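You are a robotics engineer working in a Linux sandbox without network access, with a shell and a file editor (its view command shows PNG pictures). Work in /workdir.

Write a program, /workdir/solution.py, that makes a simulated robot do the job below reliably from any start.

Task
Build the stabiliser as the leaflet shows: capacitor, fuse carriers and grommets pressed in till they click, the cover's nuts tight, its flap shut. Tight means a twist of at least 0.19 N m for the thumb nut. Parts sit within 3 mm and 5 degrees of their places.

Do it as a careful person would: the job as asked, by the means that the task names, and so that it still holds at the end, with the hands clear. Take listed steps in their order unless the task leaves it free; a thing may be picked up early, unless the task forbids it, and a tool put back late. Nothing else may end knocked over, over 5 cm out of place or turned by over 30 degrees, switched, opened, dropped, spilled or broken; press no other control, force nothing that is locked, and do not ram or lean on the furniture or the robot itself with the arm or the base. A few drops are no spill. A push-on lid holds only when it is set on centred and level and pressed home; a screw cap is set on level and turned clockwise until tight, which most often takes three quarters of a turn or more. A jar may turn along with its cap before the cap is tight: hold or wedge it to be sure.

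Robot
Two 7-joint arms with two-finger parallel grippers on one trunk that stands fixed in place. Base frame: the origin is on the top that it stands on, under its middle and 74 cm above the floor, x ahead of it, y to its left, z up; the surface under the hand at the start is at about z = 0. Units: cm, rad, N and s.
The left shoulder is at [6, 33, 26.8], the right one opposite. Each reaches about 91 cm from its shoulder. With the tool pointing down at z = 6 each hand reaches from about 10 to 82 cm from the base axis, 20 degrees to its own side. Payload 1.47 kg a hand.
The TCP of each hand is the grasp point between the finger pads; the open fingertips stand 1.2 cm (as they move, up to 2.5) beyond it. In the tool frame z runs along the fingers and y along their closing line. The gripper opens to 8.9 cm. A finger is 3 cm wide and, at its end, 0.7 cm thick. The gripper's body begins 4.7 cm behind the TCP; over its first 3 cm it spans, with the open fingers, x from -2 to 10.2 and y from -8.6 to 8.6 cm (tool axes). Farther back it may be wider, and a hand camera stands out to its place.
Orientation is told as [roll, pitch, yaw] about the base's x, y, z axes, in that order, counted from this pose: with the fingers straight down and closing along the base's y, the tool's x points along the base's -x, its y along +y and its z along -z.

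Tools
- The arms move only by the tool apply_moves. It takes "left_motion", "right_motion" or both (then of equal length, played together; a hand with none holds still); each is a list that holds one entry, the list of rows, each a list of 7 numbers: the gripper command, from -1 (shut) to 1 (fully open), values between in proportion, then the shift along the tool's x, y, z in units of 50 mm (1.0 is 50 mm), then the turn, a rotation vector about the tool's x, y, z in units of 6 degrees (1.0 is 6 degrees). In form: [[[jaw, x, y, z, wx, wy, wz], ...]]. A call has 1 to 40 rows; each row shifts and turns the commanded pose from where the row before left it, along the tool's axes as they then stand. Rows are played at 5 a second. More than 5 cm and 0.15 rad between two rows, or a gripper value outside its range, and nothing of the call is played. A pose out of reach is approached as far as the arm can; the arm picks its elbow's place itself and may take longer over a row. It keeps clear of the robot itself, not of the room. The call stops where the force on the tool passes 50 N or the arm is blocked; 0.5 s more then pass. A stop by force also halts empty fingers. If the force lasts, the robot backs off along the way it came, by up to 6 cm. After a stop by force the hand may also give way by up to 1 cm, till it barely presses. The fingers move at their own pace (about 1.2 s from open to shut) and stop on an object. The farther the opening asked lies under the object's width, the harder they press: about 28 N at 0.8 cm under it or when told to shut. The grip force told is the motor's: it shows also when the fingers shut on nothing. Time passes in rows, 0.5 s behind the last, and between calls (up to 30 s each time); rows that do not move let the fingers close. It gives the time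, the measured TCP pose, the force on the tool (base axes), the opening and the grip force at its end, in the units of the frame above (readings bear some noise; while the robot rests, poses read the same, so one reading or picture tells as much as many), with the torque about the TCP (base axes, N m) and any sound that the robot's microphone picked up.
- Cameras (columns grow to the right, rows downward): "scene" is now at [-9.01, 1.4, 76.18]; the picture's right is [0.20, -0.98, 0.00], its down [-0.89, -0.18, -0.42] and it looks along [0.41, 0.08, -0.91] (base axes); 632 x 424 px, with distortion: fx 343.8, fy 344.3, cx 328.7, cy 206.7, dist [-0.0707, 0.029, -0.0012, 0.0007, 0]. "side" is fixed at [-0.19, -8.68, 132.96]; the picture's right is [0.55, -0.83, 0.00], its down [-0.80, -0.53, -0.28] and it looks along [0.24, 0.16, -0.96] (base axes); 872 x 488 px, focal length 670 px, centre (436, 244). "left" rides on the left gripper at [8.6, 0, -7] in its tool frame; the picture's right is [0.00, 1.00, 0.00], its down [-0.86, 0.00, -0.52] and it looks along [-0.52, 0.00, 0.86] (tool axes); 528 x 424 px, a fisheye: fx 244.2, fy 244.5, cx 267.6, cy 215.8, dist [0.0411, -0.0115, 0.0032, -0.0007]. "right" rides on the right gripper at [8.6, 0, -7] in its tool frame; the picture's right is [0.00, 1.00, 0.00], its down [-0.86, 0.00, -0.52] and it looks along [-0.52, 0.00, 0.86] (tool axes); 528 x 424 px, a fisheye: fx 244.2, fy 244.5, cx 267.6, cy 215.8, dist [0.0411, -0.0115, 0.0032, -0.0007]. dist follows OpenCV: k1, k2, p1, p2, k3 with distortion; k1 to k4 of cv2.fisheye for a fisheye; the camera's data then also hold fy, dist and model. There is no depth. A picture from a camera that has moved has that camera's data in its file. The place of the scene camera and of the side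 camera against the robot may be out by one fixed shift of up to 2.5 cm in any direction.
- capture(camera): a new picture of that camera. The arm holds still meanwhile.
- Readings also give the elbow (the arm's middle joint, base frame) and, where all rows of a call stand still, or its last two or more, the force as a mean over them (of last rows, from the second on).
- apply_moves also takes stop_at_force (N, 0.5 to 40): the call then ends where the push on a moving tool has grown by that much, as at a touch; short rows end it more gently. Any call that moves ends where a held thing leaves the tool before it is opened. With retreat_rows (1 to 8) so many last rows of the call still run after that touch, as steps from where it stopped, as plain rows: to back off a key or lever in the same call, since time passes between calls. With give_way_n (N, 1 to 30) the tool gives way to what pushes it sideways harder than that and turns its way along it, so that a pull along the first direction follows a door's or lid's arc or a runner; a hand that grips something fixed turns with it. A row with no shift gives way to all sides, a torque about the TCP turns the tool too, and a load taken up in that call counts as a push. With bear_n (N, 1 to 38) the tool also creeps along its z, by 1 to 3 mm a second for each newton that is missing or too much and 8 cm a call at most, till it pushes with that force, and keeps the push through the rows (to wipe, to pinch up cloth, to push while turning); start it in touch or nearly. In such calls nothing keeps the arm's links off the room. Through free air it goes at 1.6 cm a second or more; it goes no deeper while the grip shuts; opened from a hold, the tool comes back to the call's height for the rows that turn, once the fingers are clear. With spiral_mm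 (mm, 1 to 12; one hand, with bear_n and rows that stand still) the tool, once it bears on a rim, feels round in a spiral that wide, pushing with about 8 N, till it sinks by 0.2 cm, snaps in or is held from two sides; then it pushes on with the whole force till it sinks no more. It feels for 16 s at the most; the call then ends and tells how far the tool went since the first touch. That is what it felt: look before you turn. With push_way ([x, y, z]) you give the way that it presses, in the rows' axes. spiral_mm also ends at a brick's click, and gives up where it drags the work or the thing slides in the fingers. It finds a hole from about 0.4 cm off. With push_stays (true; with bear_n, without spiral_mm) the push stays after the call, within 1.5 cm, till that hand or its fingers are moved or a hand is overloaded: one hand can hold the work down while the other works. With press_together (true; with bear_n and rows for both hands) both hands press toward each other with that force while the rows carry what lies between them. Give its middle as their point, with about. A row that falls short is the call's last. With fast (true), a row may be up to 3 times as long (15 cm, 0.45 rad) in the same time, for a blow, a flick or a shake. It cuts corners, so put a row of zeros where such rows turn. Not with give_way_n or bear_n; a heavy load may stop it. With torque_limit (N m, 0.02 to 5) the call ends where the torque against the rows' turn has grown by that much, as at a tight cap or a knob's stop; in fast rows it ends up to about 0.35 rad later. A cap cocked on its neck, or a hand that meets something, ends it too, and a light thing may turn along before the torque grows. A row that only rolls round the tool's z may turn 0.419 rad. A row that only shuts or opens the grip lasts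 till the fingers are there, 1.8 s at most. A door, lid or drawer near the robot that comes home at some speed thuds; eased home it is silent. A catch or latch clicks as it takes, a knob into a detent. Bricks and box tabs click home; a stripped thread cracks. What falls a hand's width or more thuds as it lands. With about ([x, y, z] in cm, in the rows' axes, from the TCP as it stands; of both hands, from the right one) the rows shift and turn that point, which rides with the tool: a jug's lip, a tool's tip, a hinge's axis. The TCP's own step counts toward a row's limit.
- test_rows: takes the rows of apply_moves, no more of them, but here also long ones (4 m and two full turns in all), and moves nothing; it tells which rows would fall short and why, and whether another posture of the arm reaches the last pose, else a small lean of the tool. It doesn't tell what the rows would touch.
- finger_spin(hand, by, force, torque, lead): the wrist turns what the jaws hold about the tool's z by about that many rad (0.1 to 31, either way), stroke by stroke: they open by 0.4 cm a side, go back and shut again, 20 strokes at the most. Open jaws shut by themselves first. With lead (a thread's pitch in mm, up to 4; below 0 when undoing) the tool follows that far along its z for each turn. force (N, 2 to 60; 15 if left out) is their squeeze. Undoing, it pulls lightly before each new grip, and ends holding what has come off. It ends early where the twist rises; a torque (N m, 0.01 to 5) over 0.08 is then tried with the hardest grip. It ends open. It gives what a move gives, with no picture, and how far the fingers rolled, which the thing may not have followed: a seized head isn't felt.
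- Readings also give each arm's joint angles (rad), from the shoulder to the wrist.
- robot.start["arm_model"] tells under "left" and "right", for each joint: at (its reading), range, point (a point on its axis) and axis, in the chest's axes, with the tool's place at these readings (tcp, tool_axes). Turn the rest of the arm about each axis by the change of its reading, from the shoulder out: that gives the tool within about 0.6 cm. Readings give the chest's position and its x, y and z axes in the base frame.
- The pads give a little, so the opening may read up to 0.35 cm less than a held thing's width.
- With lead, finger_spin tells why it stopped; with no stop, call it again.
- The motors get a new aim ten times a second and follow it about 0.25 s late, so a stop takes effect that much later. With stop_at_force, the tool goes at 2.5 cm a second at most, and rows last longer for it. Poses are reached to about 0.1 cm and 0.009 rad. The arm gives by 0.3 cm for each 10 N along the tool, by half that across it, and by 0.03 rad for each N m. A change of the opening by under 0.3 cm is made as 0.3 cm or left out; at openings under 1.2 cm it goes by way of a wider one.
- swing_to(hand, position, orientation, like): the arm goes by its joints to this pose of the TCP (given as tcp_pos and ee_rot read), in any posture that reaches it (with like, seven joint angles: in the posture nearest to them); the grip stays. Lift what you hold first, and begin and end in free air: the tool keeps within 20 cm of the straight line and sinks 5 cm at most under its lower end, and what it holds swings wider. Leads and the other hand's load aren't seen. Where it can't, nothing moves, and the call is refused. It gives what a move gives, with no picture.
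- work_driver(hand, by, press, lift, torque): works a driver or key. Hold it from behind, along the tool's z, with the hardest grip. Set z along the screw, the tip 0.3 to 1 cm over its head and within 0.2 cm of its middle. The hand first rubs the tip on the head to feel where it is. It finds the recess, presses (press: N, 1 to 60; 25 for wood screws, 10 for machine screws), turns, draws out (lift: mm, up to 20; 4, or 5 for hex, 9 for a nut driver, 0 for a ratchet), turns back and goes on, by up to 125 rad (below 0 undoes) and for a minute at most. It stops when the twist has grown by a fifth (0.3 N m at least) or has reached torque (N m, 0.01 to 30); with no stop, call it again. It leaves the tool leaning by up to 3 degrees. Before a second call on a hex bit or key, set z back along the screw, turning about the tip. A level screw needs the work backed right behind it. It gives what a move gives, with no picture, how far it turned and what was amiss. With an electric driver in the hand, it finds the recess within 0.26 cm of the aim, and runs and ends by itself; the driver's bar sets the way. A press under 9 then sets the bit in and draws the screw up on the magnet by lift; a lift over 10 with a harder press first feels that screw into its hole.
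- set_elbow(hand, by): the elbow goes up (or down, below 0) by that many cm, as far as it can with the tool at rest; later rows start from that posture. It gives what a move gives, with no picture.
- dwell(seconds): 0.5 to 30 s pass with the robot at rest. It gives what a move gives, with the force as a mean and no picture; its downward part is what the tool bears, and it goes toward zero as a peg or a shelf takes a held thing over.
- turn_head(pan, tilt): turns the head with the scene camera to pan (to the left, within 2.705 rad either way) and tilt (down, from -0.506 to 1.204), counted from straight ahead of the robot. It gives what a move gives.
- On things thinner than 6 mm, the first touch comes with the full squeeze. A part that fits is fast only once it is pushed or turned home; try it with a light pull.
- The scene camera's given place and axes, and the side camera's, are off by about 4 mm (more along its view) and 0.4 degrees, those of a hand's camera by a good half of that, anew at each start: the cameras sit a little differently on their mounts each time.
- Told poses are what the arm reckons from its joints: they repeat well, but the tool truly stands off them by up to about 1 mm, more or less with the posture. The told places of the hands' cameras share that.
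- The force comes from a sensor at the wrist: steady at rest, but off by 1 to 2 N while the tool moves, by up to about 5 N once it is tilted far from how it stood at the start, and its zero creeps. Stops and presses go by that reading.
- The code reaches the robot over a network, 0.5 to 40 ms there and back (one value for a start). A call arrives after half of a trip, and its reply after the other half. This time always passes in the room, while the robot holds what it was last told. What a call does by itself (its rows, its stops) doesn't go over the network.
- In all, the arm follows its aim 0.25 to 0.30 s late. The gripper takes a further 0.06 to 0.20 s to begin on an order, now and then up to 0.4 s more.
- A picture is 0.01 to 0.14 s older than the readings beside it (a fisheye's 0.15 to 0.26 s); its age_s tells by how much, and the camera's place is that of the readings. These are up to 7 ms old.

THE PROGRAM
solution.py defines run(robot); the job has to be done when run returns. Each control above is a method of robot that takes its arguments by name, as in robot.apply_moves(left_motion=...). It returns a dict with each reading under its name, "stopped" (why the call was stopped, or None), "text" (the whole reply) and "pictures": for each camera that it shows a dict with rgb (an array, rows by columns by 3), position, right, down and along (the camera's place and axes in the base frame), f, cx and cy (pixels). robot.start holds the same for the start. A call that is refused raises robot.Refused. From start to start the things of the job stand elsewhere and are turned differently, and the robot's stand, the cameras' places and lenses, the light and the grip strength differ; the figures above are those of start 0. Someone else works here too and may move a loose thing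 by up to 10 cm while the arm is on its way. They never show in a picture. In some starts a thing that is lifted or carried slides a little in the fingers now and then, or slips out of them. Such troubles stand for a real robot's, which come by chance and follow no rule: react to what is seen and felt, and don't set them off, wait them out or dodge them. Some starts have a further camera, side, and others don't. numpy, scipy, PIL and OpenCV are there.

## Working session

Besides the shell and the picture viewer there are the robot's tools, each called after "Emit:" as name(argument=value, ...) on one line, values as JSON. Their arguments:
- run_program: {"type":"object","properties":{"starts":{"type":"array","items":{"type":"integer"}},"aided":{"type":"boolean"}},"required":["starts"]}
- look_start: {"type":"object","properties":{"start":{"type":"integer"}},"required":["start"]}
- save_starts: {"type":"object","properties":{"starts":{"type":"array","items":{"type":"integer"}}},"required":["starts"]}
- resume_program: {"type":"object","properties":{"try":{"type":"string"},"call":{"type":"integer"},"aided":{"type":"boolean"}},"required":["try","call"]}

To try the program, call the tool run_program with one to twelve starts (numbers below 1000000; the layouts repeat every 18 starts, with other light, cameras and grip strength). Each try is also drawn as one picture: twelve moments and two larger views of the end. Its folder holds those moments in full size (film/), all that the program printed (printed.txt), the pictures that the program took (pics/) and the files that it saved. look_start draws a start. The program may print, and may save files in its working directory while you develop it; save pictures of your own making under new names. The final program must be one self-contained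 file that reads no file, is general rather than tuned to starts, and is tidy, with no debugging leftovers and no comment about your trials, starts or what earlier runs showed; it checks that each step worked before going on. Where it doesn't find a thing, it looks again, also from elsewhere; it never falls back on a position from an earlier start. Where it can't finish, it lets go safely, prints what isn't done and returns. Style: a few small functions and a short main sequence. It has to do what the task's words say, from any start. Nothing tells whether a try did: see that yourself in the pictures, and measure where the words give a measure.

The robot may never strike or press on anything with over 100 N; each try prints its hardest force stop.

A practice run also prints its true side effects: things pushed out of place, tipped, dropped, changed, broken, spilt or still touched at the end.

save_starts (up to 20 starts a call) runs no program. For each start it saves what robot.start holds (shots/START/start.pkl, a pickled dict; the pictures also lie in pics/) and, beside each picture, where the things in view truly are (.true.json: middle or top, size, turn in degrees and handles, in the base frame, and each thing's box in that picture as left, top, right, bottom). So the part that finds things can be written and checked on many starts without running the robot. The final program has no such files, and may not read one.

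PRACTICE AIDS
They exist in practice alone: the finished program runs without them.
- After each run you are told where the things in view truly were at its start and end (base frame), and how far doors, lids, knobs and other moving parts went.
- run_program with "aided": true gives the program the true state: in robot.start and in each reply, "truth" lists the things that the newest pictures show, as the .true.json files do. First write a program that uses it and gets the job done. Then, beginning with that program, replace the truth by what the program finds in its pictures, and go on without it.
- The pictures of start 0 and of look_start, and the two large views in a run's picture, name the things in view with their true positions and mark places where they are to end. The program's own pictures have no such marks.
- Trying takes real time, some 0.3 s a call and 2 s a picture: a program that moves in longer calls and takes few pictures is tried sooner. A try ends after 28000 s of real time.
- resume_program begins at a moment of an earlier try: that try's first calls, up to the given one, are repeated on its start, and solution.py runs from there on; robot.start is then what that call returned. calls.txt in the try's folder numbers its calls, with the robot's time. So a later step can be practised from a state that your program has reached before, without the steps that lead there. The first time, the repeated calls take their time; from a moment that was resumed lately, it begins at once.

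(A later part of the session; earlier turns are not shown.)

```bash
cd /workdir; ls; ls src dev tools; wc -l src/*.py
```

```text
__pycache__
dev
pics
prog.py
runs
shots
solution.py
src
start0
tools
v
dev:
__pycache__
cam.py
debug.py
fake.py
kin.py
lib.py
meas.py
xl7.npy
xr7.npy

src:
a_shapes.py
b_parts.py
c_pictures.py
d_fitting.py
e_room.py
f_arm.py
g_look.py

tools:
build.py
montage.py
py
truth.py
  169 src/a_shapes.py
   76 src/b_parts.py
   94 src/c_pictures.py
  123 src/d_fitting.py
   89 src/e_room.py
  195 src/f_arm.py
   85 src/g_look.py
  831 total
```

```bash
cd /workdir; cat src/a_shapes.py src/b_parts.py
```

```text
"""Builds the voltage stabiliser of the leaflet.

The hand cameras map the table and find each part by matching a small solid model to their
pictures. A part is then picked up, checked in the fingers and put in its place; one that lies
the wrong way up is first stood up on a free patch of table. Lengths are in cm, poses are 4 x 4
matrices, and most functions take whole stacks of poses at once.
"""
import itertools

import cv2
import numpy as np
from scipy import ndimage
from scipy.optimize import least_squares
from scipy.spatial import cKDTree
from scipy.spatial.transform import Rotation


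class Trouble(Exception):
    """A step did not go as planned."""


# ---------------------------------------------------------------------------- poses

inv = np.linalg.inv
norm = np.linalg.norm
DOWN = np.diag([-1.0, 1, -1, 1])
CUBE = np.array(list(itertools.product((-1, 1), repeat=3)))


def shift(x=0, y=0, z=0):
    offset = np.stack(np.broadcast_arrays(x, y, z), -1)
    pose = np.tile(np.eye(4), offset.shape[:-1] + (1, 1))
    pose[..., :3, 3] = offset
    return pose


def turn(axis, degrees):
    return nudge(np.radians(degrees)[..., None] * np.eye(6)[3 + "xyz".index(axis)])


def nudge(step):
    """The pose of a shift and a rotation vector, six numbers in all."""
    step = np.asarray(step, float)
    pose = shift(step[..., 0], step[..., 1], step[..., 2])
    pose[..., :3, :3] = Rotation.from_rotvec(step[..., 3:].reshape(-1, 3)).as_matrix().reshape(step.shape[:-1] + (3, 3))
    return pose


def step_of(pose):
    """The reverse of nudge."""
    spin = Rotation.from_matrix(pose[..., :3, :3].reshape(-1, 3, 3)).as_rotvec()
    return np.concatenate([pose[..., :3, 3], spin.reshape(pose.shape[:-2] + (3,))], -1)


def chain(*stacks):
    """Every product of one pose from each stack."""
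    result = np.eye(4)[None]
    for stack in stacks:
        result = (result[:, None] @ np.reshape(stack, (-1, 4, 4))).reshape(-1, 4, 4)
    return result


def place(pose, points):
    return np.asarray(points, float) @ np.swapaxes(pose[..., :3, :3], -1, -2) + pose[..., None, :3, 3]


def origin(pose):
    return pose[..., :3, 3]


def around(count):
    return turn("z", np.arange(count) * 360 / count)


# ---------------------------------------------------------------------------- shapes

def box(colour, x, y, z):
    return colour, *zip(x, y, z), False


def disc(colour, x, y, radius, z):
    return colour, (x - radius, y - radius, z[0]), (x + radius, y + radius, z[1]), True


def span(middle, half):
    return middle - half, middle + half


class Solid:
    """A shape made of boxes and upright cylinders. Of two colours named, the first is for faces that look up."""

    def __init__(self, *pieces):
        self.pieces = pieces
        colours, low, high, is_round = zip(*pieces)
        self.paints = np.array([name for colour in colours for name in (colour.split()[0], colour.split()[-1])] + ["shade"])
        low, high = np.minimum(low, high), np.maximum(low, high)
        self.middle, self.half, self.round = (high + low) / 2, (high - low) / 2, np.array(is_round)
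        self.corners = np.array(list(itertools.product(*zip(low.min(0), high.max(0)))))
        self.centre = self.corners.mean(0)

    def distance(self, points):
        """How far the points are outside the shape."""
        offset = abs(points[..., None, :] - self.middle)
        out = offset - self.half
        radial = norm(offset[..., :2], axis=-1, keepdims=True) - self.half[:, :1]
        out[..., :2] = np.where(self.round[:, None], radial * [1, 0] - [0, 99], out[..., :2])
        return (norm(np.maximum(out, 0), axis=-1) + np.minimum(out.max(-1), 0)).min(-1)

    def cast(self, poses, eye, rays):
        """How far each ray from the eye goes, and which paint it meets: see paints."""
        eye = place(inv(poses), [eye]).astype(np.float32)
        rays = (rays @ poses[..., :3, :3]).astype(np.float32) + 1e-9
        ways = np.moveaxis(rays, -1, 0).copy()
        depth, piece = np.full(ways.shape[1:], 1e4, np.float32), np.full(ways.shape[1:], -1)
        for k, (middle, half) in enumerate(zip(np.float32(self.middle), np.float32(self.half))):
            offset = np.moveaxis(middle - eye, -1, 0)
            along, reach = offset / ways, (half / abs(ways.T)).T
            if self.round[k]:
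                square = (ways[:2] ** 2).sum(0)
                along[:2] = (offset * ways)[:2].sum(0) / square
                chord = along[0] ** 2 + (half[0] ** 2 - (offset[:2] ** 2).sum(0)) / square
                reach[:2] = np.sign(chord) * np.sqrt(abs(chord))
            near, far = (along - reach).max(0), (along + reach).min(0)
            hit = (near < far) & (near < depth) & (near > 0)
            depth[hit], piece[hit] = near[hit], k
        normal = (eye + depth[..., None] * rays - self.middle[piece]) / self.half[piece]
        flat = abs(normal) >= abs(normal).max(-1, keepdims=True)
        flat[..., :2] |= self.round[piece][..., None] & (abs(normal[..., 2:]) < 0.99)
        flat[..., 2] &= ~flat[..., 0]
        upward = (normal * flat * poses[..., None, 2, :3]).sum(-1) > 0.5
        return depth, np.where(piece < 0, -1, 2 * piece + ~upward)

    def edges(self, spacing):
        """Short strokes along all edges, as their two ends."""
        lines = []
        for middle, half, is_round in zip(self.middle, self.half, self.round):
            rim = around(24)[:, :3, 0] if is_round else np.array([[1, 1, 0], [-1, 1, 0], [-1, -1, 0], [1, -1, 0]])
            top, foot = middle + half * (rim + [0, 0, 1]), middle + half * (rim - [0, 0, 1])
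            lines += zip(top, np.roll(top, 1, 0))
            lines += [*zip(foot, np.roll(foot, 1, 0)), *zip(top, foot)] if half[2] > 0.03 or is_round else []
        stops = [np.linspace(a, b, int(norm(a - b) / spacing) + 2) for a, b in lines if norm(a - b) > 0.05]
        return np.vstack([points[:-1] for points in stops]), np.vstack([points[1:] for points in stops])

    def balls(self, least=0.0):
        """Balls (x, y, z, radius) that fill the shape."""
        rows = []
        for middle, half in zip(self.middle, self.half):
            radius = max(half.min(), least)
            room = np.maximum(half - radius, 0)
            steps = [np.linspace(-r, r, int(np.ceil(1.3 * r / radius)) + 1) for r in room]
            rows += [[*(middle + offset), radius] for offset in itertools.product(*steps)]
        return np.array(rows)


def fingertip(opening):
    """How far the fingers reach beyond the TCP."""
    return np.sqrt(5.8 ** 2 - (opening / 2 - 0.8) ** 2) - 3.3


def gripper(opening):
    tip, pad = fingertip(opening), opening / 2
    fingers = [box("black", span(0, x), (side * (pad + near), side * (pad + far)), (tip - back, tip - front))
               for side in (-1, 1)
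               for x, near, far, front, back in ((1.5, 0, 0.7, 0, 0.8), (1.5, 0, 1.25, 0.8, 4),
                                                 (1, 0.2, 3, 4, 6.4), (1, 1.3, 4.7, 6, 8.6))]
    return Solid(*fingers,
                 box("white", span(0, 3), span(0, 5.8), (-11, -4.4)), box("white", span(0, 4.3), span(0, 5.5), (-17, -9)),
                 box("white", (-6.6, -2.6), span(0, 2.6), (-13.6, -7.1)),
                 box("black", (6.8, 11.2), span(0, 2.2), (-10.2, -5.8)), box("black", (3, 8.5), span(0, 1.9), (-13.3, -8.5)))
# ---------------------------------------------------------------------------- the parts

FUSES, NOTCHES, STUDS = (-2.1, -6.1), (1.4, 6.02), (-9.57, 9.57)
WALLS = [((-10.7, 10.7), (4.8, 5)), ((-10.7, -10.5), (-5, 5)), ((10.5, 10.7), (-5, 5)),
         ((-10.7, 0.56), (-5, -4.8)), ((2.24, 5.18), (-5, -4.8)), ((6.86, 10.7), (-5, -4.8))]
CASE = Solid(box("blue", span(0, 10.7), span(0, 5), (0, 0.3)), box("blue", (0, 7), (-5, -4.8), (0, 3.6)),
             *[box("rim blue", x, y, (0, 6.6)) for x, y in WALLS],
             *[box("white shade", span(x, 1.2), span(0, 2.5), (0.3, 3.4)) for x in FUSES],
             *[box("shade", span(x, 0.175), span(y, 0.556), (3.4, 3.41)) for x in FUSES for y in (-1.4, 1.4)],
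             *[box("blue", span(x, 0.9), span(0, 0.9), (0, 6.57)) for x in STUDS],
             *[disc("any", x, 0, 0.25, (6.57, 8.2)) for x in STUDS],
             box("any", span(2.3, 2.25), span(2.3, 1.1), (0.3, 4.95)), box("any", (0.8, 3.8), (0.1, 4.5), (1, 4.2)),
             disc("any", 6.8, 1.4, 1.65, (0.3, 2.27)))
OPEN_FLAP = [box("any", span(-4, 3.75), y, z) for y, z in (((3.1, 4.2), (0.8, 3)), ((3.9, 5), (3, 5.2)), ((4.6, 5.8), (5.2, 7.3)))]
COVER = Solid(*[box("white shade", x, span(0, 5.2), (0.65, 0.8)) for x in ((-0.1, 10.95), (-10.95, -7.9))],
              *[box("white shade", (-7.9, -0.1), (3.32 * side, 5.2 * side), (0.65, 0.8)) for side in (-1, 1)],
              *[box("any", span(0, 10.95), (5.05 * side, 5.2 * side), (0, 0.65)) for side in (-1, 1)],
              *[box("any", (10.8 * side, 10.95 * side), span(0, 5.2), (0, 0.65)) for side in (-1, 1)],
              box("black soot", span(0.8, 0.55), span(0, 3), (3, 4.2)),
              *[box("any", span(0.8, 0.4), span(y, 0.4), (0.8, 3)) for y in (-2.5, 2.5)],
              *OPEN_FLAP, box("any", span(-4, 0.7), (5, 6.6), (4.8, 6.3)),
              *[disc("any", x, 0, 0.7, (0.8, 1.2)) for x in STUDS],
              *[box("shade", span(5 + 2.39 * i, 1), span(0.757 * (k - 4.5), 0.13), (0.8, 0.81)) for i in (-1, 0, 1) for k in range(10)])
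CAPACITOR = Solid(disc("navy teal", 0, 0, 1.37, (0, 4.45)), disc("steel", 0, 0, 1.33, (4.45, 4.5)))
CARRIER = Solid(box("brown umber", span(0, 0.97), span(0, 2.27), (1.13, 3.47)),
                *[box("brass olive", span(0, 0.1), span(y, 0.5), (0, 1.13)) for y in (-1.4, 1.4)])
GROMMET = Solid(*[box("black soot", span(0, 1.2), (0.2 * side, 0.63 * side), (0, 2.4)) for side in (-1, 1)],
                box("soot", span(0, 0.82), span(0, 0.2), (0.38, 2.38)), box("black soot", span(0, 0.82), span(0, 0.2), (2.38, 2.4)))
NUT = Solid(disc("brass olive", 0, 0, 1.24, (0.4, 1.4)), disc("brass olive", 0, 0, 0.65, (0, 0.4)), disc("shade", 0, 0, 0.33, (-0.01, 1.41)))


def grips(width, *ways, across=0):
    """Ways to hold a part, as its width and the tool's pose on it. Each way names the tool's lean and where the fingertips are."""
    return [(width, turn("z", across) @ shift(x, 0, z) @ turn("y", lean) @ DOWN @ turn("z", roll) @ shift(z=-fingertip(width)))
            for lean, x, z in ways for roll in (0, 180)]


class Kind:
    """A kind of thing: its shape, its telling colours with their heights, and how it may lie and be held."""

    def __init__(self, name, solid, signs, lying=(), symmetry=1, holds=()):
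        self.name, self.solid, self.signs, self.turns, self.holds = name, solid, signs, around(symmetry), holds
        self.size = norm(solid.corners[0] - solid.centre)
        self.rough = Solid(*[piece for piece, half in zip(solid.pieces, np.sort(solid.half)) if half[1] * half[2] > 0.004 * self.size ** 2])
        self.strokes = solid.edges(0.1 * self.size ** 0.6)
        centred = np.array([np.eye(4)] + [turn(*way) for way in lying]) @ shift(*-solid.centre)
        self.rests = shift(z=-place(centred, solid.corners)[..., 2].min(1)) @ centred

    def joined(self, part, seat):
        """This kind with a part in it."""
        pieces = [(colour if part is cover else "any", low + origin(seat), high + origin(seat), is_round)
                  for colour, low, high, is_round in part.solid.pieces]
        return Kind(self.name, Solid(*self.solid.pieces, *pieces), [("white", 6.8)] if part is cover else self.signs)


class Thing:
    def __init__(self, kind, pose):
        self.kind, self.pose = kind, pose

    @property
    def centre(self):
        return place(self.pose, [self.kind.solid.centre])[0]


case = Kind("case", CASE, [("blue", 3)])
cover = Kind("cover", COVER, [("white", 1.5)], holds=grips(1.08, (0, 0, 2.6), (20, 0, 2.5), (-20, 0, 2.5), across=90))
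cover.holds = [(width, shift(0.8) @ tool) for width, tool in cover.holds]
capacitor = Kind("capacitor", CAPACITOR, [("steel", 4.5), ("navy", 2.2)], [("y", 90), ("y", 180)], 24,
                 grips(2.76, (0, 0, 2.8), (20, 0, 2.8), (45, 0, 2.6), (90, -0.9, 2.25), (135, 0, 1.9)))
carrier = Kind("fuse carrier", CARRIER, [("brown", 1.6)], [("y", 90), ("y", 180), ("x", 90)], 2,
               grips(4.6, (0, 0, 1.5), (20, 0, 1.9), (35, 0.4, 2.1), (45, 0.25, 2.35), (90, -0.7, 2.3), (70, -0.2, 2.3), (110, -0.2, 2.3),
                     (135, 0.25, 2.25), (180, 0, 3.1)) + grips(2, (0, 0, 1.5), (45, 0.3, 2.3), (135, 0.3, 2.25), across=90))
grommet = Kind("grommet", GROMMET, [("black", 1.4)], [("y", 90), ("y", 180), ("x", 90)], 2,
               grips(1.27, (0, 0, 0.7), (20, 0, 0.9), (45, 0.1, 1.3), (135, 0.1, 1.1), (90, -0.6, 1.2), (180, 0, 1.7))
               + grips(2.4, (0, 0, 0.7), (25, 0, 0.9), (45, 0.6, 1.3), across=90))
nut = Kind("thumb nut", NUT, [("brass", 1.1)], [("y", 90), ("y", 180)], 24, grips(2.48, (0, 0, 0.3), (20, 0.3, 0.7)))
```

```bash
cd /workdir; cat src/c_pictures.py src/d_fitting.py
```

```text
# ---------------------------------------------------------------------------- pictures

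class View:
    """A picture with its camera. Colours are told as logarithms, against the green of the table."""

    def __init__(self, picture, tool=None, opening=0.0, mount=np.eye(4)):
        self.told = shift(*picture["position"])
        axes = np.transpose([picture["right"], picture["down"], picture["along"]])
        self.told[:3, :3] = Rotation.from_matrix(axes).as_matrix()
        self.pose, self.tool, self.opening = self.told @ mount, tool, opening
        self.focus = np.array([picture["f"], picture.get("fy", picture["f"])])
        self.centre = np.array([picture["cx"], picture["cy"]])
        self.bend, self.fisheye = picture.get("dist", np.zeros(5)), picture.get("model") == "fisheye"
        self.rgb = np.asarray(picture["rgb"], np.float32)
        self.size = np.array(self.rgb.shape[1::-1])
        smooth = np.log(cv2.GaussianBlur(self.rgb, (0, 0), 0.8) + 8)
        self.clear = self.unhidden(tool, opening)
        self.table = self.table_colour(smooth[self.clear][::7])
        self.colour = np.float32((smooth - self.table) @ TONES.T)
        self.green = (abs(self.colour[..., 1]) < 0.06) & (abs(self.colour[..., 2]) < 0.08) & self.clear & (abs(self.colour[..., 0] + 0.1) < 0.7)

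    def unhidden(self, tool, opening):
        """The pixels that show the room, and neither the gripper nor the rim of the lens."""
        mask = np.ones(self.rgb.shape[:2], np.uint8)
        if tool is not None:
            column, row = np.meshgrid(*map(np.arange, self.size)) - self.centre[:, None, None]
            mask[(np.hypot(column, row) > 265) | (row > 138)] = 0
            fingers = gripper(opening)
            for middle, half in zip(fingers.middle[:8], fingers.half[:8]):
                outline = self.project(place(tool, middle + (half + [0.15, 0.03, 0.1]) * CUBE))
                cv2.fillConvexPoly(mask, cv2.convexHull(outline.round().astype(np.int32)), 0)
        return mask > 0

    def table_colour(self, pixels):
        tone = pixels @ TONES.T
        green = np.array([4.4, 0.16, 0.05])
        for width in (0.09, 0.06, 0.05, 0.05):
            pick = norm((tone - green)[:, 1:] * [1.7, 1], axis=1) < width
            green = np.median(tone[pick], 0) if pick.sum() > 100 else green
        return inv(TONES) @ green

    def project(self, points):
        """Pixels of points; what lies behind the camera goes far outside the picture."""
        local = (points - origin(self.pose)) @ self.pose[:3, :3]
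        off_axis = np.hypot(local[..., 0], local[..., 1]) + 1e-9
        angle = np.arctan2(off_axis, local[..., 2])
        k, r = self.bend, angle if self.fisheye else np.tan(np.minimum(angle, 1.5))
        s = r * r
        r = r * (1 + s * (k[0] + s * (k[1] + s * (k[2] + s * k[3]))) if self.fisheye else 1 + s * (k[0] + s * k[1]))
        return local[..., :2] * (np.where(angle < 1.2, r, 9) / off_axis)[..., None] * self.focus + self.centre

    def rays(self, pixels):
        """Directions of a hand camera's pixels."""
        flat = (pixels - self.centre) / self.focus
        angle = r = norm(flat, axis=-1, keepdims=True) + 1e-9
        for _ in range(6):
            angle = r / np.polyval([*self.bend[::-1], 1], angle * angle)
        return np.concatenate([flat / r * np.sin(angle), np.cos(angle)], -1) @ self.pose[:3, :3].T

    def read(self, image, pixels):
        """The image's values at the nearest pixels, zero outside it."""
        inside = ((pixels >= 0) & (pixels < self.size - 1)).all(-1)
        index = np.where(inside[..., None], pixels + 0.5, 0).astype(int)
        values = image[index[..., 1], index[..., 0]]
        values[~inside] = 0
        return values


TONES = np.array([[1 / 3, 1 / 3, 1 / 3], [-0.5, 1, -0.5], [0.5, 0, -0.5]], np.float32)
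GREY = np.array([-0.14, 0], np.float32)
# Brightness, greenness and warmth; their spreads; and the brightness at which glare has washed the colour out.
COLOURS = {"table": (-0.2, 0, 0, 0.55, 0.035, 0.04, 9), "white": (0.85, -0.137, -0.005, 0.25, 0.025, 0.025, 9),
           "blue": (-0.3, -0.105, -0.115, 0.5, 0.03, 0.03, 9), "rim": (0.7, -0.11, -0.09, 0.45, 0.04, 0.06, 9),
           "steel": (0.7, -0.14, -0.025, 0.35, 0.025, 0.035, 9), "grey": (0, -0.1, 0, 0.45, 0.05, 0.04, 9),
           "black": (-0.55, -0.15, -0.022, 0.3, 0.028, 0.025, 9), "soot": (-1.2, -0.1, -0.01, 0.38, 0.05, 0.03, 9),
           "navy": (-0.4, -0.15, -0.3, 0.4, 0.04, 0.1, 0.9), "teal": (-0.45, -0.12, -0.17, 0.35, 0.05, 0.11, 9),
           "brown": (-0.15, -0.25, 0.28, 0.45, 0.035, 0.055, 0.6), "umber": (-0.8, -0.12, 0.19, 0.35, 0.07, 0.1, 9),
           "brass": (0.15, 0.2, 0.56, 0.65, 0.085, 0.13, 1.35), "olive": (-0.55, 0.13, 0.3, 0.35, 0.11, 0.2, 9),
           "shade": (-0.9, 0, 0.2, 0.7, 0.2, 0.35, 9), "any": (0, -0.12, 0, 1, 0.08, 0.25, 9)}


def likeness(colours, name):
    """From 0 to 1, how much the colours are like the named one."""
    mean, spread, glare = np.split(np.float32(COLOURS[name]), [3, 6])
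    offset = colours - mean
    offset[..., 1:] += (mean[1:] - GREY) * np.clip(colours[..., :1] + 1 - glare, 0, 1)
    return (1 + ((offset / spread) ** 2).sum(-1) / 12) ** -4


def evidence(colours, name):
    """From -1 to 1, how much the colours speak for the named one and against the table and the clutter on it."""
    own, table = (likeness(colours, key) / np.prod(COLOURS[key][3:6]) for key in (name, "table"))
    doubt = 0.05 if name in ("white", "blue", "steel", "black", "navy", "brown", "brass") else 0.3
    return np.log(doubt + np.minimum(own / (table + 12), 15)) / 3
# ---------------------------------------------------------------------------- fitting shapes to pictures

def about(pose, point, steps):
    """The pose, shifted and turned about one of its points by steps in the room's axes."""
    pivot = shift(*np.moveaxis(place(pose, [point])[..., 0, :], -1, 0))
    return pivot @ nudge(steps) @ inv(pivot) @ pose


def judge(kind, views, spot, count=26):
    """A function that scores poses near a spot by the colours, and tells how much of what it might score that is."""
    samples, limit = [], 0
    for view in views:
        steps = np.linspace(-1, 1, count) * (1.1 * kind.size + 0.7) * view.focus[0] / norm(spot - origin(view.pose))
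        pixels = view.project(spot) + np.reshape(np.meshgrid(steps, steps), (2, -1)).T
        pixels = pixels[view.read(view.clear, pixels)]
        table = {name: evidence(view.read(view.colour, pixels), name) for name in set(kind.rough.paints)}
        samples.append((origin(view.pose), view.rays(pixels), np.array([table[name] for name in kind.rough.paints[:-1]] + [0 * pixels[:, 0]])))
        limit += np.max([table[name] for name, _ in kind.signs if name in table], 0, initial=0).sum()

    def verdict(poses):
        total, area = 0, 0
        for eye, rays, gains in samples:
            paint = kind.rough.cast(poses, eye, rays)[1]
            total, area = total + gains[paint, np.arange(len(rays))].sum(1), area + (paint >= 0).sum(1)
        return total / (np.maximum(area, limit) + 10), total
    return verdict


def match(kind, views, spot):
    """The resting pose near a spot that explains the colours best, and how well: above 0.2 or so for the real thing."""
    verdict, random = judge(kind, views, spot), np.random.default_rng(0)
    best = []
    for rest in kind.rests:
        poses = chain(shift(*spot[:2]), around(18), rest)
        score = verdict(poses)[1]
        for scale in (1, 0.6, 0.35, 0.2, 0.1):
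            spread = np.array([0.6, 0.6, 0, 0, 0, min(0.3, 1.2 / kind.size)]) * scale
            keep = np.argsort(-score)[:int(3 + 6 * scale)]
            fresh = about(poses[random.choice(keep, 50)], kind.solid.centre, random.normal(size=(50, 6)) * spread)
            poses, score = np.vstack([poses[keep], fresh]), np.r_[score[keep], verdict(fresh)[1]]
        best.append(poses[score.argmax()])
    quality, score = verdict(np.array(best))
    score[0] *= 1.15
    return best[score.argmax()], quality[score.argmax()]


def trace(kind, pose, view, reach):
    """Points on the shape's visible edges, the ways across them, and the pixels at which the picture has them."""
    starts, ends = kind.strokes
    points = (starts + ends) / 2
    pixels, along = view.project(place(pose, points)), view.project(place(pose, ends)) - view.project(place(pose, starts))
    across = along[:, ::-1] * [1, -1] / (norm(along, axis=1, keepdims=True) + 1e-9)
    depths, paints = kind.solid.cast(pose[None], origin(view.pose), view.rays(pixels + np.multiply.outer([-0.5, 0.5], across)))
    sides = kind.solid.paints[paints]
    vague = np.isin(sides, ("shade", "blue"))
    keep = ((sides[0] != sides[1]) & (sides != "any").all(0) & ~vague.all(0) & (depths.max(0) > norm(place(pose, points) - origin(view.pose), axis=1) - 0.3)
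            & view.read(view.clear, pixels + np.multiply.outer([-2, 2], across)).all(0) & (norm(along, axis=1) > 0.6))
    points, pixels, across, sides, vague = points[keep], pixels[keep], across[keep], sides[:, keep], vague[:, keep]
    if not len(points):
        return points, across, pixels
    offsets = np.arange(-reach - 1.5, reach + 1.6, 0.5)
    line = (pixels[:, None] + offsets[:, None] * across[:, None]).astype(np.float32)
    rgb, colours = (cv2.remap(image, line, None, cv2.INTER_CUBIC) for image in (view.rgb, view.colour))
    left, right = alike = np.full((2,) + line.shape[:2], 0.3)
    for name in set(sides[~vague]):
        alike[sides == name] = likeness(colours, name)[np.nonzero(sides == name)[1]] + 0.003
    lean = np.log(left / right)
    slope = norm(rgb[:, 4:] - rgb[:, :-4], axis=-1)
    before, at, after = slope[:, :-2], slope[:, 1:-1], slope[:, 2:]
    merit = at * (at >= before) * (at > after) * np.clip(lean[:, 1:-5] - lean[:, 5:-1], 0, 1) * np.sqrt(left[:, :-6] * right[:, 6:])
    peak = offsets[3:-3] + 0.25 * (after - before) / np.maximum(2 * at - before - after, 1e-6)
    offset = np.where(merit.max(1) > 0.3, peak[np.arange(len(peak)), merit.argmax(1)], 99)
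    return points, across, pixels + offset[:, None] * across


def refine(kind, pose, views, freedom, frame=None, mount=np.zeros(6), reaches=(6, 3, 2, 2)):
    """Pulls a pose on to the edges in the pictures, as far as its freedom in that frame lets it.

    Returns the pose, the share of its edges that were met, and a correction of the camera's mount within the given freedom."""
    frame = shift(*place(pose, [kind.solid.centre])[0]) if frame is None else frame
    scale, state = np.r_[freedom, mount], np.zeros(12)

    def seen(view, states):
        return view.pose @ inv(nudge(states[..., 6:] * mount)) @ inv(view.pose) @ frame @ nudge(states[..., :6] * freedom) @ inv(frame) @ pose

    for reach in reaches:
        traces = [trace(kind, seen(view, state), view, reach) for view in views]
        weight = np.concatenate([np.full(len(points), 150 / (len(points) + 30)) for points, _, _ in traces])
        for tolerance in (0.8 * reach, 0.5 * reach + 0.5, 0.3 * reach + 0.9):
            states = state + 0.01 * np.eye(13, 12, -1)
            misfit = np.hstack([((view.project(place(seen(view, states), points)) - target) * across).sum(-1)
                                for view, (points, across, target) in zip(views, traces)])
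            slopes = (misfit[1:] - misfit[0]) / 0.01
            pull = slopes * weight / (1 + (misfit[0] / tolerance) ** 2) ** 2
            state = state - np.linalg.solve(pull @ slopes.T + np.eye(12), pull @ misfit[0] + state)
    step = state * scale
    return frame @ nudge(step[:6]) @ inv(frame) @ pose, (abs(misfit[0]) < 1).sum() / (len(weight) + 5), nudge(step[6:])


def spots(kind, views, count):
    """The likeliest places for a thing: where its top view fits the map of its telling colours."""
    steps = np.arange(-int(kind.size / CELL) - 3, int(kind.size / CELL) + 4) * CELL
    rays = np.stack(np.meshgrid(steps, steps, [-200], indexing="ij"), -1).reshape(-1, 3)
    tops = kind.rough.paints[kind.rough.cast(around(24), [0, 0, 200], rays)[1]].reshape(24, len(steps), len(steps))
    fit = 1
    for colour, height in kind.signs:
        points, shown, seen = FLOOR + [0, 0, height], 0, 0.3
        for view in views:
            pixels = view.project(points)
            weight = view.read(view.clear, pixels) * (30 / norm(points - origin(view.pose), axis=-1)) ** 3
            shown, seen = shown + weight * likeness(view.read(view.colour, pixels), colour), seen + weight
        masks = tops == kind.signs[0][0]
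        fit = fit * np.max([cv2.filter2D(shown / seen, -1, mask / mask.sum() - ~mask / (~mask).sum(), borderType=cv2.BORDER_CONSTANT)
                            for mask in masks], 0).clip(0) ** (1 / len(kind.signs))
    peaks = (fit == ndimage.maximum_filter(fit, len(steps) // 4 + 2)) & (fit > 0.07)
    return FLOOR[peaks][np.argsort(-fit[peaks])[:count]] + [0, 0, kind.solid.centre[2]]


def best_views(kind, views, spot, count=3):
    """The views that show most of what lies at a spot."""
    points = spot + 0.6 * kind.size * around(12)[:, :3, 0]
    merit = np.array([view.read(view.clear, view.project(points)).mean() ** 2 / norm(spot - origin(view.pose)) ** 2 for view in views])
    return [views[k] for k in np.argsort(-merit)[:count] if merit[k] > 0.2 * merit.max()]
```

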